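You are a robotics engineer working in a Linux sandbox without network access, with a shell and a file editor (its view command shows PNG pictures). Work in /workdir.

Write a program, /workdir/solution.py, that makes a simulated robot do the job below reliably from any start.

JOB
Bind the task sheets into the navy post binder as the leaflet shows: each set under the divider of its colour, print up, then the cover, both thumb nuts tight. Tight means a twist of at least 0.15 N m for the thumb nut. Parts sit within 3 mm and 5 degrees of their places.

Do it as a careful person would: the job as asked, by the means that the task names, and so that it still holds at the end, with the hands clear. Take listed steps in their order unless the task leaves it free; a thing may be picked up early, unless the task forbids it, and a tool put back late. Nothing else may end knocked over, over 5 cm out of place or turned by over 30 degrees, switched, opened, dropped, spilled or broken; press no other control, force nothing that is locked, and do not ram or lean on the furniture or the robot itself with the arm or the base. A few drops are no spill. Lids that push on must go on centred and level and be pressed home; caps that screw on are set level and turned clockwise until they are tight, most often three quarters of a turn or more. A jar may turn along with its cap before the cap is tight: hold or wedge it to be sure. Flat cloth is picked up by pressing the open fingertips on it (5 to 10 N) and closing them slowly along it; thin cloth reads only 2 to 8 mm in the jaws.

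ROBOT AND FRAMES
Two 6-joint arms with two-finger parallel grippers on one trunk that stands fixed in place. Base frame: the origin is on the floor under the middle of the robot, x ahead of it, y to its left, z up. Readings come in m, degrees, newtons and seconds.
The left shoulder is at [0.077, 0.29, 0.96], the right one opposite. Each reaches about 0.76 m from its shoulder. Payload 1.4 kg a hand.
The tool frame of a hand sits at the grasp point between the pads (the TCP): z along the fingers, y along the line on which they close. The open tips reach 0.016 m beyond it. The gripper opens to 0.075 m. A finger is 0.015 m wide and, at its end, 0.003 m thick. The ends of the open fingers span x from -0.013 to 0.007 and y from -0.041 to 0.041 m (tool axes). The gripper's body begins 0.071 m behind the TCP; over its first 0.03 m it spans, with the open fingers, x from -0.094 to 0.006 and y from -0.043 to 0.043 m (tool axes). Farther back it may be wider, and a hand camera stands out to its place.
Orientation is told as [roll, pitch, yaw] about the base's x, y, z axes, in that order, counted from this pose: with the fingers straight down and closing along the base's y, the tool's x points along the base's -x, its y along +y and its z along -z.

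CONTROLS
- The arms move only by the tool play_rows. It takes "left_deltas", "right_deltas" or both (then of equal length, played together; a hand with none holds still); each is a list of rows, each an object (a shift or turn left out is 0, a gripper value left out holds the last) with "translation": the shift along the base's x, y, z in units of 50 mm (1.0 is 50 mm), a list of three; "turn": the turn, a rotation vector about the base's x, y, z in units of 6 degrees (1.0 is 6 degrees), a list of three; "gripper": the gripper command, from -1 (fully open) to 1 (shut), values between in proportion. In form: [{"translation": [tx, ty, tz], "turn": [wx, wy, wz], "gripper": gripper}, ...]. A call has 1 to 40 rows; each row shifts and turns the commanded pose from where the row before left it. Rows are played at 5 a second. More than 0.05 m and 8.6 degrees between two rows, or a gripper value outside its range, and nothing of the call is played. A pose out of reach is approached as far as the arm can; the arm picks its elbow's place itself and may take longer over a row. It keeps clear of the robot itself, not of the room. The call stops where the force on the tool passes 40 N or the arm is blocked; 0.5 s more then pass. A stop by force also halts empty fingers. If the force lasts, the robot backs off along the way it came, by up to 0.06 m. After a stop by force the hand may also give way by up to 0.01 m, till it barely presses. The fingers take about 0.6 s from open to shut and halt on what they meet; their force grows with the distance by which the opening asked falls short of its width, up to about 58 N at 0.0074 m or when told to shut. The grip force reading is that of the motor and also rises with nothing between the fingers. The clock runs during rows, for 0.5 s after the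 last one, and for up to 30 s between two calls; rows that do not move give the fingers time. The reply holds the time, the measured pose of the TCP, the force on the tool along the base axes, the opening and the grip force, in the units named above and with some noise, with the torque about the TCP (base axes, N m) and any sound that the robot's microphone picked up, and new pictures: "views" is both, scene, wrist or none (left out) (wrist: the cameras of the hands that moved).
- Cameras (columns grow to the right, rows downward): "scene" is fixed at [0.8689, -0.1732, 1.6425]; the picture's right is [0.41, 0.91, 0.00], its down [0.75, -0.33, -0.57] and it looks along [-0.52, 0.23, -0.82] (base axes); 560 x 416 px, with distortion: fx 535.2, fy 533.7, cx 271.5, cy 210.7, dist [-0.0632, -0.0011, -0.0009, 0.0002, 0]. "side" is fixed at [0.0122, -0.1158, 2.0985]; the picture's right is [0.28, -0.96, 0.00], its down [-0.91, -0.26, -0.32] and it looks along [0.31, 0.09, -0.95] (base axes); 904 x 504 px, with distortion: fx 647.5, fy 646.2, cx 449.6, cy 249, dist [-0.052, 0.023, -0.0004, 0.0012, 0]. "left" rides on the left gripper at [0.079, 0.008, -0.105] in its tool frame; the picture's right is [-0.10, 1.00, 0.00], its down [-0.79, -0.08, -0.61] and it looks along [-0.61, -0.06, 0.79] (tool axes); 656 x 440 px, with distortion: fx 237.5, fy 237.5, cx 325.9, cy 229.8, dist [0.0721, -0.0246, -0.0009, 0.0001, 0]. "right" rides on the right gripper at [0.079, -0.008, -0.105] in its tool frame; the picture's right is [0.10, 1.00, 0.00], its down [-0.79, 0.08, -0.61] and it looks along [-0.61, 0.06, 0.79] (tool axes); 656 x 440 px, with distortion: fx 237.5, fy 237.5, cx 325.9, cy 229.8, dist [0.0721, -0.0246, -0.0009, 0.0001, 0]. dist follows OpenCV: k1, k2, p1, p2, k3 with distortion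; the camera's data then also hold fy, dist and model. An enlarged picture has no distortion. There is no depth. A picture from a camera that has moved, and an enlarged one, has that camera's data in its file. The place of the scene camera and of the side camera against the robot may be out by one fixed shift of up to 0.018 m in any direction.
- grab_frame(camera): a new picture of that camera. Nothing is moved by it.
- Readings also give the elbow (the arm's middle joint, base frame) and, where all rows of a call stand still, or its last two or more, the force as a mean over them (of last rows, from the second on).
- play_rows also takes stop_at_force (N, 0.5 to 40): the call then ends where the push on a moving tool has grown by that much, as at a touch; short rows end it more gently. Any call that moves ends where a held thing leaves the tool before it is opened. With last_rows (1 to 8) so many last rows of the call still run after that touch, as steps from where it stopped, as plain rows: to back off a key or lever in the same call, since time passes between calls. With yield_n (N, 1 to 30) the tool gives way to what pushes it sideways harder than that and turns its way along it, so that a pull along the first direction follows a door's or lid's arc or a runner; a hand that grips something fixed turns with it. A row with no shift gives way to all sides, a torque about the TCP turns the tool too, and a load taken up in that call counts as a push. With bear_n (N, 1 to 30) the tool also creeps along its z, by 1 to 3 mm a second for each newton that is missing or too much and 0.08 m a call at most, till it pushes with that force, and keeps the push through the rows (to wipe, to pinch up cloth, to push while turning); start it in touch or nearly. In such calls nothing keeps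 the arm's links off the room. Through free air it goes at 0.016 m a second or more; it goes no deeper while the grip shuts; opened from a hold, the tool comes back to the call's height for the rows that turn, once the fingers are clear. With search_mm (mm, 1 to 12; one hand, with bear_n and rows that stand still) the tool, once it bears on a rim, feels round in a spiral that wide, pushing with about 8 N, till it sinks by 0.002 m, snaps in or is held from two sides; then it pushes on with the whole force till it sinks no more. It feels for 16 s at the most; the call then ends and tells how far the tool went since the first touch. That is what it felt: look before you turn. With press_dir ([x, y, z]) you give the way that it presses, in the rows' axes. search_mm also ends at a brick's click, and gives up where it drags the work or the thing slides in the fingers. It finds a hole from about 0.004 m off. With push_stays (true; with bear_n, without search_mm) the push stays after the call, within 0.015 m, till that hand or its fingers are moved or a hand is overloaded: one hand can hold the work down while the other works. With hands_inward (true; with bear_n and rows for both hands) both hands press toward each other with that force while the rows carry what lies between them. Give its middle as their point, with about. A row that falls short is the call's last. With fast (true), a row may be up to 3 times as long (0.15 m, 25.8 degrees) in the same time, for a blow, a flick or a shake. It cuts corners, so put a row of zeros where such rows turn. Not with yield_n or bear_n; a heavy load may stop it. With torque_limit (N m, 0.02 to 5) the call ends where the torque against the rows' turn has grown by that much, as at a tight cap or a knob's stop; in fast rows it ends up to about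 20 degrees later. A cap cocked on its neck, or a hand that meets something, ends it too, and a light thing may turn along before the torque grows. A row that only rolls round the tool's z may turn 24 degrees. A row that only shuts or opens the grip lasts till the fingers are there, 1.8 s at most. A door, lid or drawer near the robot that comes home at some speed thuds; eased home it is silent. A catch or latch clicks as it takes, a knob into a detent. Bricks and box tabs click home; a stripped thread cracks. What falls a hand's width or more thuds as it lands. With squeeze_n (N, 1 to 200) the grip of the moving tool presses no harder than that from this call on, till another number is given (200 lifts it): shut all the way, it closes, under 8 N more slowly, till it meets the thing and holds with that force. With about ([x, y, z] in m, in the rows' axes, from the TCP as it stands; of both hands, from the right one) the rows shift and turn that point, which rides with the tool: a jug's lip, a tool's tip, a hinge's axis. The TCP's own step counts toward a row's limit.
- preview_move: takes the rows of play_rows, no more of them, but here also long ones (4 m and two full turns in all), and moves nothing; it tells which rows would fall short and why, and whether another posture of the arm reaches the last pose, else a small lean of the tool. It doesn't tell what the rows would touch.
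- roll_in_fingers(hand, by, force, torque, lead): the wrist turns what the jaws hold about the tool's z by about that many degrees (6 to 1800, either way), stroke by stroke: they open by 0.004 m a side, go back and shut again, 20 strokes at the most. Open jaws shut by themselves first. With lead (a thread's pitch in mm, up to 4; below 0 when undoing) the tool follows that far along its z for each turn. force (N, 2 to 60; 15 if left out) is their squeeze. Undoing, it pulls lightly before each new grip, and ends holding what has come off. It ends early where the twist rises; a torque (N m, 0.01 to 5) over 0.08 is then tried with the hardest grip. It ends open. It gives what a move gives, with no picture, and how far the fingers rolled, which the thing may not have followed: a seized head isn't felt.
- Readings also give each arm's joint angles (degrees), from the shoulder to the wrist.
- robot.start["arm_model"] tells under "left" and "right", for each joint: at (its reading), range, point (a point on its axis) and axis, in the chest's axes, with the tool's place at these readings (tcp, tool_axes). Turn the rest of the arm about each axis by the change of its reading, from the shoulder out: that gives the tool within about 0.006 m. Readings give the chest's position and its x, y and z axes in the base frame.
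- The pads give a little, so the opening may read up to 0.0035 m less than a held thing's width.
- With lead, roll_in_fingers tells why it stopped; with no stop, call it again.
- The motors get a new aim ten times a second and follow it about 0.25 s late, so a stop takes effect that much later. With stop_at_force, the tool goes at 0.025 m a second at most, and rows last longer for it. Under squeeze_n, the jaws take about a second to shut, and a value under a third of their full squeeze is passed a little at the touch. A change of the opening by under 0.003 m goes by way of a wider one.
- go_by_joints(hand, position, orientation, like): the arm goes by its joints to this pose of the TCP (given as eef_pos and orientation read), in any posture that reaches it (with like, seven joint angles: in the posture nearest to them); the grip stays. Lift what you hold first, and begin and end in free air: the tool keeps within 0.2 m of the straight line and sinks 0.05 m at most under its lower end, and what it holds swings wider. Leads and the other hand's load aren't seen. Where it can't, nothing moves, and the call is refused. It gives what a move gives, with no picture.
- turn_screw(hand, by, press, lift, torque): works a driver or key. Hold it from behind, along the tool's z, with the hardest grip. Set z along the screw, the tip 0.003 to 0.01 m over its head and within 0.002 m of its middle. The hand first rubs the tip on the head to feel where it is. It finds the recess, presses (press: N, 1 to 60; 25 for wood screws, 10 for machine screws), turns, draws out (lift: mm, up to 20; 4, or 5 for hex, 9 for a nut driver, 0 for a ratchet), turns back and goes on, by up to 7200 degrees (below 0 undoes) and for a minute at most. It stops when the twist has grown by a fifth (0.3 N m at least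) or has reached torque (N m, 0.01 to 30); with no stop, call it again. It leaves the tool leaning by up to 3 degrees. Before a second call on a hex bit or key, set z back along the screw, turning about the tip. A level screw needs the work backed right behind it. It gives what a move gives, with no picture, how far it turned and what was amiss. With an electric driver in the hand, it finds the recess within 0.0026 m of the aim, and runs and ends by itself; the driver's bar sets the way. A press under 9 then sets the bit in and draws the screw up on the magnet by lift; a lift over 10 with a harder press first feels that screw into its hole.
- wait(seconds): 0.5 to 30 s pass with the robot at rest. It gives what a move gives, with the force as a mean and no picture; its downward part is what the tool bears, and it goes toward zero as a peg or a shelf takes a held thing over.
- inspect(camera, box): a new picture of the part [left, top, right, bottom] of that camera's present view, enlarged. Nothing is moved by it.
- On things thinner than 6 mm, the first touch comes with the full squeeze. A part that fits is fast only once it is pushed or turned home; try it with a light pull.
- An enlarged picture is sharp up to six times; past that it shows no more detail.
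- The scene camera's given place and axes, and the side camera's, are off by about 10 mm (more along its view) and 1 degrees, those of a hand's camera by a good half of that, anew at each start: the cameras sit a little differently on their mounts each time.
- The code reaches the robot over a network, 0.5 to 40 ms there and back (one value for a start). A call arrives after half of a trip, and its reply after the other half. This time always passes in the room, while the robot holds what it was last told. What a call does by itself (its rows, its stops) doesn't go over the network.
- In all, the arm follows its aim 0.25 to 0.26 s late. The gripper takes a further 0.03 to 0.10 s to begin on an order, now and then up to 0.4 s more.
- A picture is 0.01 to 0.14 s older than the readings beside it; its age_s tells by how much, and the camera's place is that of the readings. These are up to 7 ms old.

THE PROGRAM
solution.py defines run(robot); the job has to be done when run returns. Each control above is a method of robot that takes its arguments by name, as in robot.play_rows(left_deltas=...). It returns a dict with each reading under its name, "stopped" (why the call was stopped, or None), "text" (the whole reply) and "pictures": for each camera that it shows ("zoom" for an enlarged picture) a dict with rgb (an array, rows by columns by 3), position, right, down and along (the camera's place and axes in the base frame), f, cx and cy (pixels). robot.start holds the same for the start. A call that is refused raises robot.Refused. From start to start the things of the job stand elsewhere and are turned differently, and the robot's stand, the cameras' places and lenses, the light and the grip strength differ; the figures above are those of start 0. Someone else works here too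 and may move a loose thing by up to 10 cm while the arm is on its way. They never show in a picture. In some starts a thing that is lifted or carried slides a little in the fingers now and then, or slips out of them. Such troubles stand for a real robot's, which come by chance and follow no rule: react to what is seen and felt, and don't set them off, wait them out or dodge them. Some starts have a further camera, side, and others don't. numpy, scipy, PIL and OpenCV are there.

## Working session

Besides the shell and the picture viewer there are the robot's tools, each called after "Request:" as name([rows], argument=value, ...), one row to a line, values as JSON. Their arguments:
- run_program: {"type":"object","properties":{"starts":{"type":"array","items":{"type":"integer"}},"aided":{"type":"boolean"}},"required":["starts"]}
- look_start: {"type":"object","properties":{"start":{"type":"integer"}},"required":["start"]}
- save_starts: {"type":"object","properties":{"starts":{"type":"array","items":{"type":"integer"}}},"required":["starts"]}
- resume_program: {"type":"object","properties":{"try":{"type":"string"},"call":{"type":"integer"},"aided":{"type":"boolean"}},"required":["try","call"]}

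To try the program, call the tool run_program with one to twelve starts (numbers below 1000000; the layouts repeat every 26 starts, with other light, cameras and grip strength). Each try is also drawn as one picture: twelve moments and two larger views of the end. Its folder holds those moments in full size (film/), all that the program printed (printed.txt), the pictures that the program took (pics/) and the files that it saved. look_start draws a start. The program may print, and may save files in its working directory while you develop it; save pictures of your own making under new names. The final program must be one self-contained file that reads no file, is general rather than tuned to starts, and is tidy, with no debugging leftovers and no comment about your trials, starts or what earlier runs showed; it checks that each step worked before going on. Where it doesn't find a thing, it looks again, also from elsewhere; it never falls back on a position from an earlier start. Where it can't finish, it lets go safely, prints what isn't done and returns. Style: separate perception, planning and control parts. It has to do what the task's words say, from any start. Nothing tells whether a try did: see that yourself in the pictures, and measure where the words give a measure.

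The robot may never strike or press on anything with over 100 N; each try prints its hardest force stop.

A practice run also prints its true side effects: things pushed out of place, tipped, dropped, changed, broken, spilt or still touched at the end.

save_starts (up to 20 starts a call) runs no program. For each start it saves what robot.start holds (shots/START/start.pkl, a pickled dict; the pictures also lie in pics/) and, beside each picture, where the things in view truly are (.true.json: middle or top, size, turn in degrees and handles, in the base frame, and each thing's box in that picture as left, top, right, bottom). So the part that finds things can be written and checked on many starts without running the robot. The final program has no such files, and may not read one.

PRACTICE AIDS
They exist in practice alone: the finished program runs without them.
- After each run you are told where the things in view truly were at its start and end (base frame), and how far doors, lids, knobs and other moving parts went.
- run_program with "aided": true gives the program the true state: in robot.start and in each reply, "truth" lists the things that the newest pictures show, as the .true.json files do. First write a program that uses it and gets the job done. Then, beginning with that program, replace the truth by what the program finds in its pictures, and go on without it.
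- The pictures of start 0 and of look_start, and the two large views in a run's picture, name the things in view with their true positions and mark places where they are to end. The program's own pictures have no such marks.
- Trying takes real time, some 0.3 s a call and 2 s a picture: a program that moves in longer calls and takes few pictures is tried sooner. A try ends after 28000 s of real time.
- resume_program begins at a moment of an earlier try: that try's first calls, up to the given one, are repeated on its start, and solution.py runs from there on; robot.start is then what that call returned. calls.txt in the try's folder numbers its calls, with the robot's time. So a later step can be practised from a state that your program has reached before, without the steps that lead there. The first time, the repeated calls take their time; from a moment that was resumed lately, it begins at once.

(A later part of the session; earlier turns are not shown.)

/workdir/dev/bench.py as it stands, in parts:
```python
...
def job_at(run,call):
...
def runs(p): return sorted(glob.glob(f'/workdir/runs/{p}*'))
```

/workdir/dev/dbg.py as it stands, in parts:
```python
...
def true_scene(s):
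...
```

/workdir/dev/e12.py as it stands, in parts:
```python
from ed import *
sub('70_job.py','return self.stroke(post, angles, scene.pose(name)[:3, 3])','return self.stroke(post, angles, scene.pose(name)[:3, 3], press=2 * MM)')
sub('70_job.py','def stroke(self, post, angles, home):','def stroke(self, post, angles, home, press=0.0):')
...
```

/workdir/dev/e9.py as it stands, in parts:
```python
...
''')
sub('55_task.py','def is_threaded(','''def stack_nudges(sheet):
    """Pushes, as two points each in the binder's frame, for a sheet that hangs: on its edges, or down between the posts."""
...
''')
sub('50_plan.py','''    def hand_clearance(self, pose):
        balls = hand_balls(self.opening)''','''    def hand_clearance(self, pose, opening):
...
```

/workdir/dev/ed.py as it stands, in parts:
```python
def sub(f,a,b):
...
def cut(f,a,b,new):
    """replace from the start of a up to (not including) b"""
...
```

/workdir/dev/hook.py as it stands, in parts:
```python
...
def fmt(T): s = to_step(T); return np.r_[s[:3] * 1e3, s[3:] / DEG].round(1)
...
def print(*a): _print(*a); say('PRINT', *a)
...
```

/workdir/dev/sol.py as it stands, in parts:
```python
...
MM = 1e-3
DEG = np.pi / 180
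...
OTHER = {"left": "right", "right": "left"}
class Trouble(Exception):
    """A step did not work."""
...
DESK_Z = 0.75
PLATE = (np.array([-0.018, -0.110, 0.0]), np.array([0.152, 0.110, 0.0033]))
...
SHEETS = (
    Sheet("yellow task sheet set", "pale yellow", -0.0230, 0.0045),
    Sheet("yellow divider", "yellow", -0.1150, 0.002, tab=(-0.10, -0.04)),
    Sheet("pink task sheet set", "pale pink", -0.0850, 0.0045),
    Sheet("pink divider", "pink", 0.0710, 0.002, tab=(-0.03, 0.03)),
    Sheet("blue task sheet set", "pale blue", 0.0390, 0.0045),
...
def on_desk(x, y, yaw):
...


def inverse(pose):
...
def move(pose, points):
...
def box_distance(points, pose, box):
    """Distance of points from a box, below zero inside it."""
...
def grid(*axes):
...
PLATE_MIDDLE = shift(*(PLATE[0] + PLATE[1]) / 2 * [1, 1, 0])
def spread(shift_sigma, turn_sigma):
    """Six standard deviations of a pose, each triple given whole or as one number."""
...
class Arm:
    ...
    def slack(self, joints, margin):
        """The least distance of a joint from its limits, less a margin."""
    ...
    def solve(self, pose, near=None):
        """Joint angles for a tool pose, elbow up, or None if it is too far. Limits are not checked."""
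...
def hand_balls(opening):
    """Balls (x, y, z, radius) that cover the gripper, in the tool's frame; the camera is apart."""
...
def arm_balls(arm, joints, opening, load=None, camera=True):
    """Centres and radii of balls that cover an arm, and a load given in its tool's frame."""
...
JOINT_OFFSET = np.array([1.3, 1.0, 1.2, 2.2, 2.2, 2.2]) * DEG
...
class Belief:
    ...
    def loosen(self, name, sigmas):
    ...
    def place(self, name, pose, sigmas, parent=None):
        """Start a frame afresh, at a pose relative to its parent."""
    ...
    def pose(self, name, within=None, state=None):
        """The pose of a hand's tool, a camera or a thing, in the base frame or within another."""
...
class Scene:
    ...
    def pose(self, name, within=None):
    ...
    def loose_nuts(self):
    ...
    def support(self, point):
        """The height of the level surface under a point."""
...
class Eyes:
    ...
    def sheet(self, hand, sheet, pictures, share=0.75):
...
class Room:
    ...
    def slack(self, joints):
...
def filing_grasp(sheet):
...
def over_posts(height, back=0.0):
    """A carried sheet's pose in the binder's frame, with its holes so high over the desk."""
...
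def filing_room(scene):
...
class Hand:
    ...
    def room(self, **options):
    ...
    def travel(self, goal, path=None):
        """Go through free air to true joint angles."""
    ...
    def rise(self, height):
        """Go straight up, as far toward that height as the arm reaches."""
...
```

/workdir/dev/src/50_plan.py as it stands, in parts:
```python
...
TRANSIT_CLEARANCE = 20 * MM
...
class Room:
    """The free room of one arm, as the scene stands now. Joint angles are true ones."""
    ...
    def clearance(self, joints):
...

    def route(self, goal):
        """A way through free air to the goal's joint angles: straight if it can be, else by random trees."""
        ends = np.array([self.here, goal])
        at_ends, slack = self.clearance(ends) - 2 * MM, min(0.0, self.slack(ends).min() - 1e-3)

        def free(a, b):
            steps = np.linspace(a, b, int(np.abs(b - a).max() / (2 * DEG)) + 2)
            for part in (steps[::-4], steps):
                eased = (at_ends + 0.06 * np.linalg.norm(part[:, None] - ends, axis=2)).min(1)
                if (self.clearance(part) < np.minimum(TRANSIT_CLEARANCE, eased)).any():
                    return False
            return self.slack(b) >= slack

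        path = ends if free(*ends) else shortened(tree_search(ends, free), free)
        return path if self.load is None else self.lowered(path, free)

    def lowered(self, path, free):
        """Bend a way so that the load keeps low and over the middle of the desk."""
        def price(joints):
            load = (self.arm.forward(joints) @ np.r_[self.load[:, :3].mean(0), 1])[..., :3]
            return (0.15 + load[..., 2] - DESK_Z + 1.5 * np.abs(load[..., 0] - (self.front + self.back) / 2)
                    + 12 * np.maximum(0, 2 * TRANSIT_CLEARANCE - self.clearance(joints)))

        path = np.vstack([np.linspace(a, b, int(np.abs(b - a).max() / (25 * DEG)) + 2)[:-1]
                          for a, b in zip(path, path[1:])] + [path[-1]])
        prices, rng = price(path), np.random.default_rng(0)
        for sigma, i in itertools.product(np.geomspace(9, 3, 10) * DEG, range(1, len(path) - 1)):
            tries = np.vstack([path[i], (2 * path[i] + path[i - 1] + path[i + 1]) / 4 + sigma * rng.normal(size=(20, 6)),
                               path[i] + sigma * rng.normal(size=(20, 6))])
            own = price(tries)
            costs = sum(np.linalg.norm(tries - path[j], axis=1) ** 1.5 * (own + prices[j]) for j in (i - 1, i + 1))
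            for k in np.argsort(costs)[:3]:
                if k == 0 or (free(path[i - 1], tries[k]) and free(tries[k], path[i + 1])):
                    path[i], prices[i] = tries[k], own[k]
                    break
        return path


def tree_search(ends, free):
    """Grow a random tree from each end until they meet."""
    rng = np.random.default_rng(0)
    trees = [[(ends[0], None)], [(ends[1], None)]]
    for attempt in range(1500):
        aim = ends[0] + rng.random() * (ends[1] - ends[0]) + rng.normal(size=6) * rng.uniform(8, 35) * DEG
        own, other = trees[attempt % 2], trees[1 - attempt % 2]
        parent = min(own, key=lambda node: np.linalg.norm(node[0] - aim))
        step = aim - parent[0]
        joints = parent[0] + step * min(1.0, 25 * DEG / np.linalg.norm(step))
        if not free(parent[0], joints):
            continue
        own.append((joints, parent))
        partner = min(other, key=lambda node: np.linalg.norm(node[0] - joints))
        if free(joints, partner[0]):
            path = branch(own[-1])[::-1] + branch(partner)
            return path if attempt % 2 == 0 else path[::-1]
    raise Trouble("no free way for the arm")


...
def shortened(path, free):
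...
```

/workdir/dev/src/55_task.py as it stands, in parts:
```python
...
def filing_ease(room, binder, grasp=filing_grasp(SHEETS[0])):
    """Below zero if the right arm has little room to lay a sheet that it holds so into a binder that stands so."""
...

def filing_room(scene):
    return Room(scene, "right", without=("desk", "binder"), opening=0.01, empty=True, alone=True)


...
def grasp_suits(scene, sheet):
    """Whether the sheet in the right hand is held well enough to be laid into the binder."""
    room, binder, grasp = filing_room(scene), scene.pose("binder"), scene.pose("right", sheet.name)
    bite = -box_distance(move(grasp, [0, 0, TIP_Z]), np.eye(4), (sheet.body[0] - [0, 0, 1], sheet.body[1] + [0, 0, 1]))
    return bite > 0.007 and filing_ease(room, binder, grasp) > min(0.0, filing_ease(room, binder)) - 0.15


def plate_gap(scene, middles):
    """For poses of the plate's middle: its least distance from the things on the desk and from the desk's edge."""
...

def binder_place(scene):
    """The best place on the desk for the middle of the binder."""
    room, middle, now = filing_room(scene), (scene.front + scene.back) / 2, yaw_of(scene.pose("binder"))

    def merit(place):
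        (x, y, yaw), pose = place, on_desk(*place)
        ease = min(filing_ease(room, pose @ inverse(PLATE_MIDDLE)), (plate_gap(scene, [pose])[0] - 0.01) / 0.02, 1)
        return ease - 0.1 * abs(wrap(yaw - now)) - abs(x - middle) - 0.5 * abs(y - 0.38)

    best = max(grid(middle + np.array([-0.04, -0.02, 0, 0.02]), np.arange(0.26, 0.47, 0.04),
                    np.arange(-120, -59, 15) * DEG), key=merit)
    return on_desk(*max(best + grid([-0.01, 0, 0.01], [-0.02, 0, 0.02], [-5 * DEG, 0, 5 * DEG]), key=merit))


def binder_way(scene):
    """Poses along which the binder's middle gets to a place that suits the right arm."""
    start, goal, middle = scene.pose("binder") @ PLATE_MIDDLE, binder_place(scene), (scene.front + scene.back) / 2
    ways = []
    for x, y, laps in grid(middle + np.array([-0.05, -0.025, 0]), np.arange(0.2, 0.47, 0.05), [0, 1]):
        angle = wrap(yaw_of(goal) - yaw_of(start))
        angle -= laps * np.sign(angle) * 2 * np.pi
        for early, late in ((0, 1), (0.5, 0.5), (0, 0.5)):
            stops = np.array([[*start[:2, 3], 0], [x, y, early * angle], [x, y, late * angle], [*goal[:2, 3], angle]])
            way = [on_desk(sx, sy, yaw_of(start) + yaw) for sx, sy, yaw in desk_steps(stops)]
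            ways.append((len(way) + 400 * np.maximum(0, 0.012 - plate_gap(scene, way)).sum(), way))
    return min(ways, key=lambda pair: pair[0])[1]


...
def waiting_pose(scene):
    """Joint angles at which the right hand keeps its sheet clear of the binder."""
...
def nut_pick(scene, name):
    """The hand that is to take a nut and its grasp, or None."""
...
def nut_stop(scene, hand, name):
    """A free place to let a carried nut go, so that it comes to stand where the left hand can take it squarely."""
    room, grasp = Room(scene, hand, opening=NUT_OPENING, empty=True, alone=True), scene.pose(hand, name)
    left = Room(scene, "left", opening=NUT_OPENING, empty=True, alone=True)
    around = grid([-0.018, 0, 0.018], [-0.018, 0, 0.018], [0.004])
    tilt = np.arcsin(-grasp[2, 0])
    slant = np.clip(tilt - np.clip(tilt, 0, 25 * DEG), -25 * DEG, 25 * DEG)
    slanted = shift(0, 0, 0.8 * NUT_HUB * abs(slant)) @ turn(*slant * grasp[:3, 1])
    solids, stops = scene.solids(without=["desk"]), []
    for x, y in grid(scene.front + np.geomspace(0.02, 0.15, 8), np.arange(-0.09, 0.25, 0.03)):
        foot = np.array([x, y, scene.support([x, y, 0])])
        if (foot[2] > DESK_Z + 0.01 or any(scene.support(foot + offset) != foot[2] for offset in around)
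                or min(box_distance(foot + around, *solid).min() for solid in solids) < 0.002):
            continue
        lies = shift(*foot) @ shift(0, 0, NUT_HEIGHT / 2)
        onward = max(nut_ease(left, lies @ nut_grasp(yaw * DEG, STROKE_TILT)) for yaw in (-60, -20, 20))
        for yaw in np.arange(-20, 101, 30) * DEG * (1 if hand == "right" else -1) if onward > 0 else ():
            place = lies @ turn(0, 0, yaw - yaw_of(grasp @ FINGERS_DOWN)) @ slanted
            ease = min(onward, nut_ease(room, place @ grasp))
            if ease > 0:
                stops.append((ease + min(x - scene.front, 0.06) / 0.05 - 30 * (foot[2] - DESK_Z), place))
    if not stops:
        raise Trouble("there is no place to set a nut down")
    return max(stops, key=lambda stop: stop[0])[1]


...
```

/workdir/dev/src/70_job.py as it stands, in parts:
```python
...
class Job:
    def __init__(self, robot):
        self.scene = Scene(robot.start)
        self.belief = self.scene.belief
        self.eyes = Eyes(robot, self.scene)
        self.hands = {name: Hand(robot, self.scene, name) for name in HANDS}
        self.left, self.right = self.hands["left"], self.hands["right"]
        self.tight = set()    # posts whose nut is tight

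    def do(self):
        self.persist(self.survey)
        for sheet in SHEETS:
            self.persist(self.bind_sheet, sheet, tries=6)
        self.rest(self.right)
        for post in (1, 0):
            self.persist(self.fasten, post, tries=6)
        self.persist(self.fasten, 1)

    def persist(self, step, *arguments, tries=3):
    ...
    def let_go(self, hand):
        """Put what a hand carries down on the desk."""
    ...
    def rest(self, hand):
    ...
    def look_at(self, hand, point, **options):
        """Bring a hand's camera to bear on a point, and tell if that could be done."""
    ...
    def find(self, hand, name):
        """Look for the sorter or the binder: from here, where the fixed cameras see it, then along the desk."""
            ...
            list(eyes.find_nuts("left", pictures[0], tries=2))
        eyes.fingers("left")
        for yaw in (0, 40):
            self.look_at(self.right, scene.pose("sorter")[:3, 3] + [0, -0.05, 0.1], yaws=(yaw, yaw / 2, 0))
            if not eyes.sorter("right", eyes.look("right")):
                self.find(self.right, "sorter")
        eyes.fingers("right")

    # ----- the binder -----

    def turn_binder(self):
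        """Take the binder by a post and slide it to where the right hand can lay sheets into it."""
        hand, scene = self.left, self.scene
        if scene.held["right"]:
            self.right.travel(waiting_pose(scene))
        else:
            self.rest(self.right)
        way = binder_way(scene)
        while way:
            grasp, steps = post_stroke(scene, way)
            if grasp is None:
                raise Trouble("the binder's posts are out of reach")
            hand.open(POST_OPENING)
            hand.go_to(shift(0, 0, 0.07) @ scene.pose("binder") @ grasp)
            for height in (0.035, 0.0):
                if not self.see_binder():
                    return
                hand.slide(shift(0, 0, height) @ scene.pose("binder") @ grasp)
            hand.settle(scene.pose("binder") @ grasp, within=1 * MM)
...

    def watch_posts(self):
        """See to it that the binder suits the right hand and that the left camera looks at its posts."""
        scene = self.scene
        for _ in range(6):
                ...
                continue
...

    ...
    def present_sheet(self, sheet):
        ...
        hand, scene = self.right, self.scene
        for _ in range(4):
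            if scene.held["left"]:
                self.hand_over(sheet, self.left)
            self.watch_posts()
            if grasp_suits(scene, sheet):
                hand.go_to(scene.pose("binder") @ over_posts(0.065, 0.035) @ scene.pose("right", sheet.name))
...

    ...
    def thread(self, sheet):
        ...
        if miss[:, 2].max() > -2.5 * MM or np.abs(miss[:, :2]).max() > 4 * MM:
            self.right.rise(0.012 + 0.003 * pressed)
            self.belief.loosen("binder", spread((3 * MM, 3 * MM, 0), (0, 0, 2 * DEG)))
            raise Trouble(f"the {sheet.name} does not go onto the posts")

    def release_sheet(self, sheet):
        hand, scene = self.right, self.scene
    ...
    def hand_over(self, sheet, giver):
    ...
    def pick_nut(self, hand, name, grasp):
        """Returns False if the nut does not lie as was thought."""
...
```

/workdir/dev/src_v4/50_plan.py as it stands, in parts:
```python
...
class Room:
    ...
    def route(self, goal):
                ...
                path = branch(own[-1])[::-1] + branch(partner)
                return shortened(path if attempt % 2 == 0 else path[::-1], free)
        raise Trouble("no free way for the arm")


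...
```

```bash
cd /workdir/dev; export OMP_NUM_THREADS=1 OPENBLAS_NUM_THREADS=1; cat > t20.py <<'EOF'
from bench import *
run=runs('032_start143')[0]
job=job_at(run,66); sc=job.scene; room=filing_room(sc)
print('front',sc.front,sc.back,[fmt(sc.pose(n))[:3] for n in sc.nuts],fmt(sc.pose('sorter')),fmt(sc.pose('binder')@PLATE_MIDDLE))
g=filing_grasp(SHEETS[0])
for x,y,yaw in ((.42,.38,-110),(.44,.38,-110),(.41,.38,-100),(.42,.40,-105),(.40,.42,-95),(.43,.34,-110)):
  b=on_desk(x,y,yaw*DEG)@inverse(PLATE_MIDDLE)
  for height,back in ((0.028, 0), (0.028, 0.05), (0.07, 0.04)):
    q=room.arm.solve(b@over_posts(height,back)@g); c,rad=arm_balls(room.arm,q,0.01)
    D=np.array([box_distance(c,*s)-rad for s in room.solids]); out=[]
    for i in np.argsort(D.min(1))[:3]:
        j=D[i].argmin(); out.append(f'solid{i} ball{j} {c[j].round(2)} {D[i,j]*1e3:.0f}')
    print(x,y,yaw,height,back,'slack',round(room.slack(q)/DEG),out)
for i,(p,b) in enumerate(room.solids): print(i,fmt(p)[:3],np.array(b).round(3).tolist())
EOF
python3 t20.py; python3 t6.py
```

```text
front 0.28000000000000014 0.6050000000000004 [array([353.37, 192.05, 756.31])] [444.52  12.01 749.94  -0.11   0.02   0.37] [ 402.24  340.29  750.05   -0.03    0.01 -104.47]
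0.42 0.38 -110 0.028 0 slack 24 ['solid15 ball18 [0.35 0.21 0.78] 6', 'solid0 ball11 [0.22 0.09 0.9 ] 18', 'solid4 ball18 [0.35 0.21 0.78] 58']
0.42 0.38 -110 0.028 0.05 slack 19 ['solid0 ball11 [0.21 0.05 0.91] 8', 'solid15 ball50 [0.34 0.2  0.79] 8', 'solid4 ball18 [0.33 0.17 0.78] 20']
0.42 0.38 -110 0.07 0.04 slack 24 ['solid0 ball6 [0.22 0.09 0.87] 13', 'solid15 ball18 [0.33 0.18 0.82] 46', 'solid4 ball18 [0.33 0.18 0.82] 60']
0.44 0.38 -110 0.028 0 slack 25 ['solid15 ball18 [0.37 0.21 0.78] 6', 'solid0 ball10 [0.22 0.06 0.93] 33', 'solid9 ball6 [0.25 0.13 0.83] 56']
0.44 0.38 -110 0.028 0.05 slack 21 ['solid15 ball21 [0.33 0.19 0.78] 3', 'solid4 ball18 [0.35 0.17 0.78] 18', 'solid0 ball11 [0.22 0.05 0.91] 23']
0.44 0.38 -110 0.07 0.04 slack 25 ['solid0 ball6 [0.24 0.09 0.87] 31', 'solid15 ball21 [0.34 0.2  0.82] 43', 'solid9 ball6 [0.24 0.09 0.87] 59']
0.41 0.38 -100 0.028 0 slack 26 ['solid15 ball18 [0.37 0.2  0.78] 3', 'solid0 ball72 [0.22 0.29 0.8 ] 33', 'solid9 ball6 [0.26 0.11 0.83] 45']
0.41 0.38 -100 0.028 0.05 slack 16 ['solid15 ball21 [0.34 0.17 0.78] 4', 'solid4 ball18 [0.36 0.16 0.78] 12', 'solid0 ball72 [0.21 0.25 0.8 ] 24']
0.41 0.38 -100 0.07 0.04 slack 22 ['solid0 ball72 [0.21 0.26 0.85] 26', 'solid9 ball13 [0.29 0.14 0.91] 37', 'solid15 ball21 [0.34 0.18 0.82] 44']
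0.42 0.4 -105 0.028 0 slack 25 ['solid15 ball18 [0.36 0.23 0.78] 15', 'solid0 ball10 [0.22 0.07 0.93] 29', 'solid9 ball6 [0.25 0.14 0.83] 62']
0.42 0.4 -105 0.028 0.05 slack 22 ['solid15 ball18 [0.35 0.18 0.78] 3', 'solid0 ball11 [0.22 0.06 0.9 ] 23', 'solid4 ball18 [0.35 0.18 0.78] 28']
0.42 0.4 -105 0.07 0.04 slack 25 ['solid0 ball72 [0.21 0.29 0.85] 26', 'solid15 ball21 [0.33 0.21 0.82] 44', 'solid9 ball6 [0.24 0.1  0.87] 59']
0.4 0.42 -95 0.028 0 slack 27 ['solid15 ball18 [0.37 0.24 0.78] 27', 'solid0 ball0 [ 0.1  -0.22  0.97] 30', 'solid9 ball6 [0.26 0.14 0.83] 49']
0.4 0.42 -95 0.028 0.05 slack 23 ['solid15 ball21 [0.35 0.21 0.78] 1', 'solid0 ball72 [0.21 0.27 0.8 ] 27', 'solid4 ball18 [0.37 0.19 0.78] 37']
0.4 0.42 -95 0.07 0.04 slack 27 ['solid0 ball72 [0.22 0.28 0.85] 27', 'solid9 ball6 [0.26 0.1  0.87] 39', 'solid15 ball21 [0.35 0.22 0.82] 44']
0.43 0.34 -110 0.028 0 slack 23 ['solid15 ball21 [0.34 0.19 0.78] 1', 'solid4 ball18 [0.36 0.17 0.78] 23', 'solid0 ball11 [0.23 0.06 0.9 ] 28']
0.43 0.34 -110 0.028 0.05 slack 12 ['solid15 ball47 [0.34 0.18 0.79] 9', 'solid4 ball18 [0.34 0.13 0.78] 11', 'solid0 ball6 [0.22 0.04 0.83] 16']
0.43 0.34 -110 0.07 0.04 slack 18 ['solid0 ball6 [0.23 0.05 0.87] 20', 'solid9 ball18 [0.34 0.14 0.82] 38', 'solid15 ball49 [0.33 0.19 0.83] 49']
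0 [0. 0. 0.] [[-0.2, -0.436, 0.0], [0.166, 0.436, 0.896]]
1 [605.   0. 750.] [[0.0, -1.0, 0.0], [0.1, 1.5, 0.2]]
2 [0. 0. 0.] [[0.655, -1.0, 0.0], [1.5, 1.5, 1.02]]
3 [0. 0. 0.] [[0.605, -1.0, 0.0], [1.5, 0.062, 0.86]]
4 [444.52  12.01 749.94] [[-0.105, -0.135, 0.0], [0.105, 0.135, 0.006]]
5 [444.52  12.01 749.94] [[-0.062, -0.122, 0.0], [0.062, 0.078, 0.052]]
6 [ 445.27 -102.95  768.17] [[-0.012, -0.105, -0.001], [0.136, 0.105, 0.001]]
7 [ 445.27 -102.95  768.17] [[0.136, -0.1, -0.001], [0.15, -0.04, 0.001]]
8 [445.08 -72.95 768.11] [[-0.012, -0.105, -0.002], [0.136, 0.105, 0.002]]
9 [444.07  83.05 767.81] [[-0.012, -0.105, -0.001], [0.136, 0.105, 0.001]]
10 [444.07  83.05 767.81] [[0.136, -0.03, -0.001], [0.15, 0.03, 0.001]]
11 [444.27  51.05 767.87] [[-0.012, -0.105, -0.002], [0.136, 0.105, 0.002]]
12 [444.87 -40.95 768.05] [[-0.012, -0.105, -0.001], [0.136, 0.105, 0.001]]
13 [444.87 -40.95 768.05] [[0.136, 0.04, -0.001], [0.15, 0.1, 0.001]]
14 [444.48  20.06 773.93] [[-0.018, -0.11, -0.002], [0.152, 0.11, 0.002]]
15 [353.37 192.05 756.31] [[-0.012, -0.012, -0.007], [0.012, 0.012, 0.007]]
0 [416. 380. -95.] 1.15 30 30 [('ld', 1.0), ('rd', 1.0)] [1, 1, 1, 1] 2.5
1 [402. 420. -90.] 0.85 15 15 [('ld', 1.0), ('rd', 1.0)] [1, 1, 1, 1] 2.4
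2 [408. 380. -95.] 1.07 20 20 [('ln', 1.0), ('rd', 1.0)] [1, 1, 1, 1] 2.1
3 [406. 400. -90.] 1.02 25 25 [('ld', 1.0), ('ld', 1.0)] [1, 1, 1, 1] 2.2
4 [ 447.5  380.  -105. ] 1.0 29 29 [('rn', 0.5), ('ld', 1.0)] [1, 1, 1, 1] 2.0
5 [ 446.  380. -105.] 1.02 17 17 [('ld', 1.0), ('rn', 1.0)] [1, 1, 1, 1] 2.2
6 [ 439.5  380.  -100. ] 1.06 20 20 [('rn', 0.9), ('rd', 1.0)] [1, 1, 1, 1] 2.4
7 [356. 420. -75.] 0.92 24 24 [('ld', 1.0), ('ld', 1.0)] [0, 1, 1, 1] 2.2
8 [ 462.5  360.  -110. ] 1.07 16 16 [('ld', 1.0), ('rd', 1.0)] [1, 1, 1, 1] 2.3
9 [ 416.  360. -100.] 0.87 22 22 [('ld', 0.8), ('ld', 1.0)] [1, 1, 1, 1] 2.1
10 [ 424.  400. -100.] 0.96 7 7 [('ld', 1.0), ('ld', 1.0)] [1, 1, 1, 1] 2.0
11 [434. 380. -85.] 1.0 32 32 [('rn', 1.0), ('ld', 1.0)] [1, 1, 1, 1] 2.3
12 [ 456.  360. -110.] 1.1 12 12 [('ld', 1.0), ('ld', 0.8)] [1, 1, 1, 1] 2.1
13 [ 446.  420. -100.] 0.0 17 17 [('ld', 0.7), ('ld', 1.0)] [1, 1, 1, 1] 2.4
14 [415. 380. -95.] 1.16 17 17 [('ld', 1.0), ('ld', 1.0)] [1, 1, 1, 1] 2.5
15 [ 462.5  360.  -105. ] 1.11 19 19 [('rd', 1.0), ('ld', 1.0)] [1, 1, 1, 1] 2.3
16 [ 446.  380. -105.] 1.0 20 20 [('ld', 1.0), ('ld', 1.0)] [1, 1, 1, 1] 2.4
17 [411. 420. -95.] 0.83 18 18 [('ld', 1.0), ('ld', 1.0)] [1, 1, 1, 1] 2.5
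18 [467. 360. -90.] 1.03 22 22 [('ld', 1.0), ('rd', 1.0)] [1, 1, 1, 1] 2.3
19 [ 450.  380. -105.] 1.0 20 20 [('ld', 1.0), ('rd', 1.0)] [1, 1, 1, 1] 2.4
20 [ 459.  380. -105.] 0.9 8 8 [('ld', 0.2), ('ld', 1.0)] [1, 1, 1, 1] 2.0
21 [462.5 340.  -80. ] 1.05 17 17 [('rd', 1.0), ('ld', 1.0)] [1, 1, 1, 1] 2.3
22 [413. 380. -95.] 1.16 18 18 [('rn', 0.9), ('ln', 1.0)] [1, 1, 1, 1] 1.8
23 [ 426.  400. -100.] 0.95 13 13 [('ld', 1.0), ('ld', 1.0)] [1, 1, 1, 1] 2.3
24 [416. 380. -95.] 1.15 12 12 [('ld', 1.0), ('rd', 1.0)] [1, 1, 1, 1] 2.0
25 [ 396.  400. -100.] 0.09 13 13 [('ld', 0.8), ('ld', 0.9)] [1, 1, 1, 1] 2.3
```

```bash
cd /workdir/dev; export OMP_NUM_THREADS=1 OPENBLAS_NUM_THREADS=1; cat > /tmp/e6.py <<'EOF'
import sys; sys.path.insert(0,'/workdir/dev')
from ed import *
sub('55_task.py','''def filing_room(scene):
    return Room(scene, "right", without=("desk", "binder"), opening=0.01, empty=True, alone=True)
''','''def filing_room(scene, *without):
    return Room(scene, "right", without=("desk", "binder", *without), opening=0.01, empty=True, alone=True)
''')
sub('55_task.py','''def binder_way(scene):''','''def nut_in_the_way(scene):
    """A loose nut that leaves the right hand too little room to lay sheets wherever the binder stands, or None."""
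    binder = binder_place(scene) @ inverse(PLATE_MIDDLE)
    ease = filing_ease(filing_room(scene), binder)
    return next((name for name in scene.loose_nuts()
                 if ease < min(0.4, filing_ease(filing_room(scene, name), binder) - 0.2)), None)


def filing_space(scene):
    """Points that the binder and the right hand will take up while sheets are laid."""
    binder = binder_place(scene) @ inverse(PLATE_MIDDLE)
    tools = [binder @ over_posts(0.028, back) @ filing_grasp(SHEETS[0]) for back in (0, 0.05)]
    plate = grid(*np.linspace(*PLATE, 8).T)
    return np.vstack([move(binder, plate)] + [move(tool, hand_balls(0.01)[:, :3]) for tool in tools])


def binder_way(scene):''')
sub('55_task.py','''    for x, y in grid(scene.front + np.geomspace(0.02, 0.15, 8), np.arange(-0.09, 0.25, 0.03)):
        foot = np.array([x, y, scene.support([x, y, 0])])
''','''    places = grid(scene.front + np.geomspace(0.02, 0.15, 8), np.arange(-0.09, 0.25, 0.03))
    if scene.bound < len(SHEETS):
        taken = filing_space(scene)[:, :2]
        places = [place for place in grid(np.arange(scene.front + 0.06, scene.back - 0.05, 0.03), np.arange(0, 0.55, 0.03))
                  if np.linalg.norm(taken - place, axis=1).min() > 0.045]
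    for x, y in places:
        foot = np.array([x, y, scene.support([x, y, 0])])
''')
sub('55_task.py','''                stops.append((ease + min(x - scene.front, 0.06) / 0.05 - 30 * (foot[2] - DESK_Z), place))''',
'''                far = np.linalg.norm(foot - scene.pose(name)[:3, 3])
                stops.append((ease + min(x - scene.front, 0.06) / 0.05 - 30 * (foot[2] - DESK_Z) - far / 2, place))''')
sub('70_job.py','''        self.persist(self.survey)
''','''        self.persist(self.survey)
        self.persist(self.clear_way)
''')
sub('70_job.py','''    # ----- the binder -----

''','''    # ----- the binder -----

    def clear_way(self):
        """Put a nut aside that would lie under the right hand while that lays sheets."""
        scene = self.scene
        if not any(scene.held.values()) and (name := nut_in_the_way(scene)) and (pick := nut_pick(scene, name)):
            self.rest(self.hands[OTHER[pick[0]]])
            if not self.pick_nut(self.hands[pick[0]], name, pick[1]):
                scene.nuts.remove(name)
        for hand in self.hands.values():
            self.let_go(hand)

''')
cut('50_plan.py','    def route(self, goal):','    def lowered','''    def route(self, goal):
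        """A way through free air to the goal's joint angles: straight if it can be, else by random trees."""
        ends = np.array([self.here, goal])
        at_ends, slack = self.clearance(ends) - 2 * MM, min(0.0, self.slack(ends).min() - 1e-3)

        def free(a, b):
            steps = np.linspace(a, b, int(np.abs(b - a).max() / (2 * DEG)) + 2)
            for part in (steps[::-4], steps):
                eased = (at_ends + 0.06 * np.linalg.norm(part[:, None] - ends, axis=2)).min(1)
                if (self.clearance(part) < np.minimum(wanted, eased)).any():
                    return False
            return self.slack(b) >= slack

        for wanted in (TRANSIT_CLEARANCE, TRANSIT_CLEARANCE / 2):
            path = ends if free(*ends) else tree_search(ends, free)
            if path is not None:
                return path if self.load is None else self.lowered(path, free)
        raise Trouble("no free way for the arm")

''')
sub('50_plan.py','''    """Grow a random tree from each end until they meet."""''','''    """Grow a random tree from each end. Returns a way if they meet, else None."""''')
sub('50_plan.py','''            return path if attempt % 2 == 0 else path[::-1]
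    raise Trouble("no free way for the arm")''','''            return shortened(path if attempt % 2 == 0 else path[::-1], free)
    return None''')
EOF
python3 /tmp/e6.py; python3 build.py; cat > t21.py <<'EOF'
from bench import *
import time
for s in range(26):
    sc=true_scene(s); t=time.time(); n=nut_in_the_way(sc)
    if n:
        h,g=nut_pick(sc,n); was=sc.pose(n); sc.belief.place(n,inverse(g),spread(.001,.01),h); sc.held[h]=n
        p=nut_stop(sc,h,n); sc.held[h]=None; sc.belief.place(n,p,spread(.001,.01)); way=binder_way(sc); b=way[-1]@inverse(PLATE_MIDDLE)
        print(s,n,h,fmt(was)[:3],fmt(p)[:3],'binder',fmt(way[-1])[[0,1,5]],round(filing_ease(filing_room(sc),b),2),plate_gap(sc,way).min().round(3),round(time.time()-t,1),'sorter',fmt(sc.pose('sorter'))[:2],sc.back)
job=job_at(runs('032_start143')[0],23); sc=job.scene; print(nut_in_the_way(sc))
EOF
python3 t21.py
```

```text
13 nut 1 left [347. 192. 757.] [418.5 210.  757. ] binder [386. 420. -90.] 0.62 0.028 3.3 sorter [442.  15.] 0.5835
None
```

```bash
cd /workdir/dev; export OMP_NUM_THREADS=1 OPENBLAS_NUM_THREADS=1; cat > /tmp/e7.py <<'EOF'
import sys; sys.path.insert(0,'/workdir/dev')
from ed import *
sub('55_task.py','''def binder_place(scene):
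    """The best place on the desk for the middle of the binder."""
    room, middle, now = filing_room(scene), (scene.front''','''def binder_place(scene, *without):
    """The best place on the desk for the middle of the binder."""
    room, middle, now = filing_room(scene, *without), (scene.front''')
cut('55_task.py','''    binder = binder_place(scene) @ inverse(PLATE_MIDDLE)
    ease = filing_ease(filing_room(scene), binder)
''','def filing_space','''    def best_ease(*without):
        return filing_ease(filing_room(scene, *without), binder_place(scene, *without) @ inverse(PLATE_MIDDLE))

    ease = best_ease()
    return next((name for name in scene.loose_nuts() if ease < 0.4 and best_ease(name) > ease + 0.3), None)


''')
sub('55_task.py',"axis=1).min() > 0.045]","axis=1).min() > 0.05]")
EOF
python3 /tmp/e7.py; python3 build.py; python3 t21.py; cat > /tmp/t.py <<'EOF'
import sys; sys.path.insert(0,'/workdir/dev')
from bench import *
sc=true_scene(25); room=filing_room(sc); g=filing_grasp(SHEETS[0]); b=binder_place(sc)@inverse(PLATE_MIDDLE)
print(sc.front,[fmt(sc.pose(n))[:3] for n in sc.nuts],fmt(sc.pose('sorter')))
for height,back in ((0.028, 0), (0.028, 0.05), (0.07, 0.04)):
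    q=room.arm.solve(b@over_posts(height,back)@g); c,rad=arm_balls(room.arm,q,0.01)
    D=np.array([box_distance(c,*s)-rad for s in room.solids]); out=[]
    for i in np.argsort(D.min(1))[:3]:
        j=D[i].argmin(); out.append(f'solid{i} ball{j} {c[j].round(2)} {D[i,j]*1e3:.0f}')
    print(height,back,'slack',round(room.slack(q)/DEG),out)
EOF
python3 /tmp/t.py
```

```text
13 nut 1 left [347. 192. 757.] [448.5 210.  757. ] binder [386. 420. -90.] 0.62 0.028 4.5 sorter [442.  15.] 0.5835
thumb nut 1
0.21849999999999997 [array([244.,  89., 757.]), array([ 363., -226.,  757.])] [382. -24. 750.   0.   0.   4.]
0.028 0 slack 26 ['solid0 ball72 [0.21 0.31 0.8 ] 19', 'solid16 ball6 [0.24 0.12 0.83] 27', 'solid10 ball11 [0.23 0.08 0.9 ] 29']
0.028 0.05 slack 22 ['solid0 ball72 [0.2  0.27 0.8 ] 10', 'solid10 ball6 [0.23 0.08 0.83] 11', 'solid16 ball6 [0.23 0.08 0.83] 23']
0.07 0.04 slack 26 ['solid0 ball72 [0.2  0.28 0.85] 12', 'solid10 ball6 [0.24 0.09 0.87] 16', 'solid12 ball12 [0.23 0.07 0.91] 41']
```

```bash
cd /workdir/dev; sed -n '1,158p' src/20_est.py
```

```text
# =============================================================================================
# Estimation
# =============================================================================================

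ON_DESK = spread((0.0, 0.0, 0.2 * MM), (0.1 * DEG, 0.1 * DEG, 0.0))
IN_SLOT = spread((0.5 * MM, 1 * MM, 1 * MM), (0.1 * DEG, 0.7 * DEG, 0.1 * DEG))
ON_POSTS = spread((0.7 * MM, 0.7 * MM, 0.3 * MM), (0.15 * DEG, 0.15 * DEG, 0.5 * DEG))
MOUNT_ERROR = spread((3.7 * MM, 3.7 * MM, 7 * MM), 0.4 * DEG)
STAND_ERROR = spread(12 * MM, 0.8 * DEG)
JOINT_OFFSET = np.array([1.3, 1.0, 1.2, 2.2, 2.2, 2.2]) * DEG
JOINT_PLAY = np.array([0.2, 0.2, 0.25, 0.4, 0.4, 0.4]) * DEG


def lying(shift_sigma, yaw_sigma):
    """Standard deviations of the pose of a thing that lies on the desk."""
    return ON_DESK + spread((shift_sigma, shift_sigma, 0), (0, 0, yaw_sigma))


class Belief:
    """Where the hands, their cameras and the things truly are: one Kalman filter.

    Each arm has fixed joint offsets and a play that changes as it moves. Cameras and things are
    frames that hang on a hand, on another thing or on the base, each with six unknowns.
    """

    def __init__(self, start):
        self.arms = {hand: Arm(start, hand) for hand in HANDS}
        self.joints, self.sag, self.opening, self.blocks, self.frames = {}, {}, {}, {}, {}
        self.state, self.covariance = np.zeros(0), np.zeros((0, 0))
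        for hand in HANDS:
            self._reset(f"{hand} offset", JOINT_OFFSET)
            self._reset(f"{hand} play", JOINT_PLAY)
        for camera, seen in start["pictures"].items():
            pose = frame(Rotation.from_matrix(np.c_[seen["right"], seen["down"], seen["along"]]).as_matrix(),
                         seen["position"])
            if camera in HANDS:
                self.place(f"{camera} camera", inverse(read_pose(start, camera)) @ pose, MOUNT_ERROR, camera)
            else:
                self.place(f"{camera} camera", pose, STAND_ERROR)
        self.take_readings(start)

    def _reset(self, name, sigmas):
        if name not in self.blocks:
            self.blocks[name] = slice(len(self.state), len(self.state) + 6)
            self.state, self.covariance = np.pad(self.state, (0, 6)), np.pad(self.covariance, (0, 6))
        block = self.blocks[name]
        self.state[block] = self.covariance[block, :] = self.covariance[:, block] = 0
        self.loosen(name, sigmas)

    def loosen(self, name, sigmas):
        block = self.blocks[name]
        self.covariance[block, block] += np.diag(np.square(sigmas))

    def slacken(self, name, step):
        """Let a frame be in doubt by one step, either way."""
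        block = self.blocks[name]
        self.covariance[block, block] += np.outer(step, step)

    def place(self, name, pose, sigmas, parent=None):
        """Start a frame afresh, at a pose relative to its parent."""
        self._reset(name, sigmas)
        self.frames[name] = parent, pose

    def hang(self, name, parent, sigmas):
        """Make a frame ride on another parent from now on, where it stands."""
        self.place(name, self.pose(name, parent), sigmas, parent)

    def take_readings(self, reply):
        for hand, arm in self.arms.items():
            self.opening[hand] = reply[f"{hand}_opening"]
            joints = arm.solve(read_pose(reply, hand), read_joints(reply, hand))
            joints = read_joints(reply, hand) if joints is None else joints
            travel = np.abs(joints - self.joints.get(hand, joints + np.pi)).max()
            if travel < 0.08 * DEG:
                continue
            self.joints[hand], self.sag[hand] = joints, arm.sag(joints)
            kept = np.exp(-0.02 - travel / (25 * DEG))
            block = self.blocks[f"{hand} play"]
            self.state[block] *= kept
            self.covariance[block, :] *= kept
            self.covariance[:, block] *= kept
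            self.loosen(f"{hand} play", JOINT_PLAY * np.sqrt(1 - kept ** 2))

    def true_joints(self, hand, state=None):
        state = self.state if state is None else state
        return (self.joints[hand] + self.sag[hand]
                + state[self.blocks[f"{hand} offset"]] + state[self.blocks[f"{hand} play"]])

    def motor_joints(self, hand, true_joints):
        """What the motors have to read for the joints to truly stand so."""
        error = self.state[self.blocks[f"{hand} offset"]] + self.state[self.blocks[f"{hand} play"]]
        return true_joints - error - self.arms[hand].sag(true_joints - error)

    def pose(self, name, within=None, state=None):
        """The pose of a hand's tool, a camera or a thing, in the base frame or within another."""
        state = self.state if state is None else state
        if name in self.arms:
            pose = self.arms[name].forward(self.true_joints(name, state))
        else:
            parent, pose = self.frames[name]
            pose = pose @ to_pose(state[self.blocks[name]])
            if parent:
                pose = self.pose(parent, None, state) @ pose
        return inverse(self.pose(within, None, state)) @ pose if within else pose

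    def _lineage(self, name):
        if name in self.arms:
            return {f"{name} offset", f"{name} play"}
        return {name} | self._lineage(self.frames[name][0]) if name else set()

    def _jacobian(self, name, within, state):
        back = inverse(self.pose(name, within, state))
        jacobian = np.zeros((6, len(state)))
        for block in self._lineage(name) ^ self._lineage(within):
            for i in range(self.blocks[block].start, self.blocks[block].stop):
                nudged = state.copy()
                nudged[i] += 1e-5
                change = back @ self.pose(name, within, nudged)
                jacobian[:, i] = np.r_[change[:3, 3], change[2, 1], change[0, 2], change[1, 0]] / 1e-5
        return jacobian

    def doubt(self, name, within=None):
        """Covariance of pose(name, within), in the axes of the named frame."""
        jacobian = self._jacobian(name, within, self.state)
        return jacobian @ self.covariance @ jacobian.T

    def observe(self, name, within, pose, information):
        """Take in a measured relative pose, with its information matrix."""
        floor = np.diag(spread(0.1 * MM, 0.04 * DEG) ** 2)
        information = information @ np.linalg.inv(np.eye(6) + floor @ information)
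        values, vectors = np.linalg.eigh((information + information.T) / 2)
        root = np.sqrt(np.maximum(values, 0))[:, None] * vectors.T
        state = self.state
        for _ in range(3):
            jacobian = root @ self._jacobian(name, within, state)
            miss = root @ to_step(inverse(self.pose(name, within, state)) @ pose) + jacobian @ (state - self.state)
            gain = self.covariance @ jacobian.T @ np.linalg.inv(jacobian @ self.covariance @ jacobian.T + np.eye(6))
            state = self.state + gain @ miss
        self.state = state
        self.covariance -= gain @ jacobian @ self.covariance
        self.covariance = (self.covariance + self.covariance.T) / 2


class Scene:
    """The belief, the state of the job and the solids that follow from both."""

    def __init__(self, start):
        self.belief = Belief(start)
        self.filed = list(SHEETS)            # sheets in the sorter
        self.fallen = []                     # sheets that have been seen lying elsewhere
        self.bound = 0                       # sheets in the binder
        self.nuts = []                       # names of the nuts found
        self.screwed = {}                    # for the index of a post, the nut that is on it
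        self.held = dict.fromkeys(HANDS)     # name of what each hand carries
        self.front, self.back = 0.2, 0.5     # x of the desk's near edge and of the things at its rear
        self.clutter = 1.5                   # y up to which small things stand at the rear
        self.setbacks = 0                    # of the present step
        self.rng = np.random.default_rng(0)
```

```bash
cd /workdir/dev; export OMP_NUM_THREADS=1 OPENBLAS_NUM_THREADS=1; cat > /tmp/e8.py <<'EOF'
import sys; sys.path.insert(0,'/workdir/dev')
from ed import *
sub('55_task.py',"min(0.0, filing_ease(room, binder)) - 0.15","min(0.0, filing_ease(room, binder)) - 0.25")
sub('70_job.py','''    def watch_posts(self):''','''    def see_binder_afresh(self):
        """Doubt what has been learnt of the left arm and the binder, and measure both anew from two sides."""
        scene = self.scene
        self.right.travel(waiting_pose(scene))
        self.belief.loosen("left offset", JOINT_OFFSET / 2)
        for yaw in (40, -40):
            self.look_at(self.left, (scene.pose("binder") @ PLATE_MIDDLE)[:3, 3], yaws=(yaw, yaw / 2, 0))
            self.find(self.left, "binder")

    def watch_posts(self):''')
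sub('70_job.py','''        for _ in range(4):
            if scene.held["left"]:
                self.hand_over(sheet, self.left)
            self.watch_posts()
''','''        if self.misses > 1 and scene.held["right"]:
            self.misses = 0
            self.see_binder_afresh()
        for _ in range(4):
            if scene.held["left"]:
                self.hand_over(sheet, self.left)
            self.watch_posts()
''')
sub('70_job.py','''        self.tight = set()    # posts whose nut is tight
''','''        self.misses = 0       # how often in a row a sheet has missed the posts
        self.tight = set()    # posts whose nut is tight
''')
sub('70_job.py','''            self.right.rise(0.012 + 0.003 * pressed)
''','''            self.misses += 1
            self.right.rise(0.012 + 0.003 * pressed)
''')
sub('70_job.py','''            raise Trouble(f"the {sheet.name} does not go onto the posts")
''','''            raise Trouble(f"the {sheet.name} does not go onto the posts")
        self.misses = 0
''')
EOF
python3 /tmp/e8.py; grep -n "snap" ../runs/032_start138/log.txt | head -20; python3 exp.py "027_start135:258:job.flatten(SHEETS[4])" "032_start138:$(grep 'snap bind_sheet' ../runs/032_start138/log.txt | sed -n 6p | awk '{print $1}'):job.persist(job.bind_sheet,SHEETS[5],tries=6); job.take_sheet(SHEETS[6]); job.misses=2; job.persist(job.bind_sheet,SHEETS[6],tries=6)"; cat t_lib.py
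```

```text
37:  23   21.4  snap bind_sheet
84:  74   99.3  snap bind_sheet
117: 104  145.4  snap bind_sheet
149: 133  189.7  snap bind_sheet
183: 166  231.1  snap bind_sheet
217: 197  270.2  snap bind_sheet
277: 254  353.2  snap bind_sheet
323: 298  399.8  snap bind_sheet
363: 334  427.7  snap bind_sheet
403: 370  455.3  snap bind_sheet
443: 406  483.0  snap bind_sheet
483: 442  510.8  snap bind_sheet
522: 477  537.5  snap finish
[(358.7, '027_start135', 258), (270.2, '032_start138', 197)]

def truth(job,name,tag,hand='left'):
    LOG['truth'].pop(name,None); job.eyes.robot.grab_frame(camera='scene'); t=LOG['truth'].get(name,[{}])[-1]
    r=LOG['reply']; say('TRUTH',tag,[t.get(k) for k in ('centre','yaw','tilt')],'believed',fmt(job.scene.pose(name)@SHEET_NAMED[name].middle),'open',r[hand+'_opening'],'F',r[hand+'_ft_force'],'grip',r[hand+'_grip_force'],'tip',(move(job.hands[hand].pose,[0.005,0,TIP_Z])*1e3).round(1))
def resume(robot,folder,call,real=None):
    job=restore(Spy(robot),'/workdir/runs/'+folder,call); job.left.rebase(); job.right.rebase(); LOG['calls']=real or call; return job
def see(job,sheet,point=None):
    eyes=job.eyes; job.look_at(job.left,eyes.hint(sheet.name) if point is None else point,distance=0.3); _print('found',eyes.find_fallen('left',sheet),fmt(job.scene.pose(sheet.name))); truth(job,sheet.name,'seen')
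def watch(job,sheet,*names):
    """truth after each of these Hand methods"""
    for n in names:
        def wrap_(n,f):
            def g(self,*a,**k):
                r=f(self,*a,**k); truth(job,sheet.name,n,self.name); return r
            setattr(Hand,n,g)
        wrap_(n,getattr(Hand,n))
def guarded(f):
    def run(robot):
        try: f(robot)
        except Exception:
            import traceback; say(traceback.format_exc()); _print(traceback.format_exc().splitlines()[-1])
    return run
def forces(job, hand='left', film=False):
    f=Hand.play
    def g(self,rows,**k):
        try: return f(self,rows,**k)
        finally:
            r=LOG['reply']; say('play',self.name,len(rows),'F',r[self.name+'_ft_force'],'T',r[self.name+'_wrist_torque'],'open',r[self.name+'_opening'],'grip',r[self.name+'_grip_force'],'tip',(move(self.pose,[0,0,TIP_Z])*1e3).round(1))
            if film:
                p=job.eyes.robot.inspect(camera=hand,box=[230,140,430,274])['pictures']['zoom']['rgb']; os.makedirs('m',exist_ok=True); cv2.imwrite(f"m/f{LOG['calls']}.jpg",np.asarray(p)[...,::-1])
    Hand.play=g
```

Request:
resume_program(try="027_start135", call=258)

```text
start 135: the program ran to its end; ended at 498 s after 125 calls; force stops 0; side effects: none; picture: runs/035_start135/film.png
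truly, at the start (base frame, m): navy post binder middle [0.476, 0.157, 0.767], turned -112.0 degrees; yellow task sheet set middle [0.458, -0.253, 0.83], turned -85.0 degrees; yellow divider middle [0.448, -0.344, 0.837], turned 83.0 degrees; pink task sheet set middle [0.451, -0.315, 0.83], turned -85.0 degrees; pink divider middle [0.47, -0.159, 0.837], turned 83.0 degrees; blue task sheet set middle [0.466, -0.191, 0.83], turned -85.0 degrees; blue divider middle [0.455, -0.283, 0.837], turned 83.0 degrees; navy binder cover middle [0.462, -0.222, 0.841], turned -85.0 degrees; thumb nut middle [0.453, -0.043, 0.757], turned -73.0 degrees; thumb nut middle [0.544, -0.115, 0.763], turned 179.0 degrees; desk sorter middle [0.461, -0.23, 0.776], turned -97.0 degrees; binder leaflet middle [0.73, 0.055, 0.883], turned -90.0 degrees; highlighter cap middle [0.609, -0.461, 0.759], turned 178.0 degrees
truly, at the end (base frame, m): navy post binder middle [0.491, 0.337, 0.767], turned -110.0 degrees; yellow task sheet set middle [0.494, 0.342, 0.756], turned -110.0 degrees; yellow divider middle [0.49, 0.334, 0.759], turned -110.0 degrees; pink task sheet set middle [0.492, 0.341, 0.763], turned -110.0 degrees; pink divider middle [0.49, 0.334, 0.766], turned -110.0 degrees; blue task sheet set middle [0.492, 0.341, 0.769], turned -110.0 degrees; blue divider middle [0.455, -0.283, 0.837], turned 83.0 degrees; navy binder cover middle [0.462, -0.222, 0.841], turned -73.0 degrees; thumb nut middle [0.453, -0.043, 0.757], turned -73.0 degrees; thumb nut middle [0.544, -0.115, 0.763], turned 179.0 degrees; number 7 TASK UPDATE-labelled sheet middle [0.842, 0.434, 0.752], its own corners [[0.697, 0.543, 0.751], [0.691, 0.333, 0.751], [0.988, 0.325, 0.751], [0.994, 0.535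, 0.752]], 100% lying open; number 2 ADMIN-labelled sheet middle [0.842, 0.452, 0.75], its own corners [[0.703, 0.57, 0.75], [0.685, 0.361, 0.75], [0.981, 0.335, 0.75], [0.999, 0.544, 0.75]], 100% lying open; number 5 HR-labelled sheet middle [0.874, 0.431, 0.751], its own corners [[0.744, 0.558, 0.751], [0.711, 0.35, 0.75], [1.004, 0.304, 0.751], [1.037, 0.511, 0.751]], 100% lying open; number 13 HR-labelled sheet middle [0.877, 0.437, 0.753], its own corners [[0.705, 0.494, 0.752], [0.766, 0.293, 0.75], [1.05, 0.38, 0.751], [0.989, 0.58, 0.753]], 100% lying open; number 4 SALES-labelled sheet middle [0.9, 0.427, 0.751], its own corners [[0.764, 0.547, 0.751], [0.742, 0.338, 0.75], [1.037, 0.307, 0.75], [1.059, 0.516, 0.751]], 100% lying open; number 6 IT-labelled sheet middle [0.877, 0.5, 0.751], its own corners [[0.715, 0.583, 0.75], [0.744, 0.375, 0.751], [1.038, 0.416, 0.751], [1.009, 0.624, 0.751]], 100% lying open
Stopped the blue task sheet set does not lie flat on the posts
clock 498.4
```

Request:
resume_program(try="032_start138", call=197)

```text
start 138: the program ran to its end; ended at 386 s after 78 calls; force stops 0; side effects: none; picture: runs/036_start138/film.png
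truly, at the start (base frame, m): navy post binder middle [0.462, 0.224, 0.767], turned 178.0 degrees; yellow task sheet set middle [0.47, -0.173, 0.83], turned -90.0 degrees; yellow divider middle [0.47, -0.265, 0.837], turned 90.0 degrees; pink task sheet set middle [0.47, -0.235, 0.83], turned -90.0 degrees; pink divider middle [0.47, -0.079, 0.837], turned 90.0 degrees; blue task sheet set middle [0.47, -0.111, 0.83], turned -90.0 degrees; blue divider middle [0.47, -0.203, 0.837], turned 90.0 degrees; navy binder cover middle [0.47, -0.142, 0.841], turned -90.0 degrees; thumb nut middle [0.578, 0.0, 0.757], turned -48.0 degrees; thumb nut middle [0.56, -0.359, 0.757], turned -91.0 degrees; highlighter cap middle [0.609, -0.411, 0.759], turned 178.0 degrees; desk sorter middle [0.47, -0.15, 0.776], turned -90.0 degrees; highlighter middle [0.612, -0.363, 0.759], turned 177.0 degrees
truly, at the end (base frame, m): navy post binder middle [0.45, 0.367, 0.767], turned -108.0 degrees; yellow task sheet set middle [0.451, 0.372, 0.756], turned -108.0 degrees; yellow divider middle [0.449, 0.365, 0.759], turned -108.0 degrees; pink task sheet set middle [0.451, 0.371, 0.763], turned -108.0 degrees; pink divider middle [0.449, 0.364, 0.766], turned -108.0 degrees; blue task sheet set middle [0.451, 0.372, 0.769], turned -108.0 degrees; blue divider middle [0.449, 0.364, 0.772], turned -108.0 degrees; navy binder cover middle [0.45, 0.366, 0.775], turned -108.0 degrees; thumb nut middle [0.578, 0.0, 0.757], turned -48.0 degrees; thumb nut middle [0.56, -0.359, 0.757], turned -91.0 degrees; binder leaflet middle [0.715, 0.106, 0.883], turned -89.0 degrees; desk sorter middle [0.47, -0.15, 0.776], turned -90.0 degrees
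clock 385.7
```

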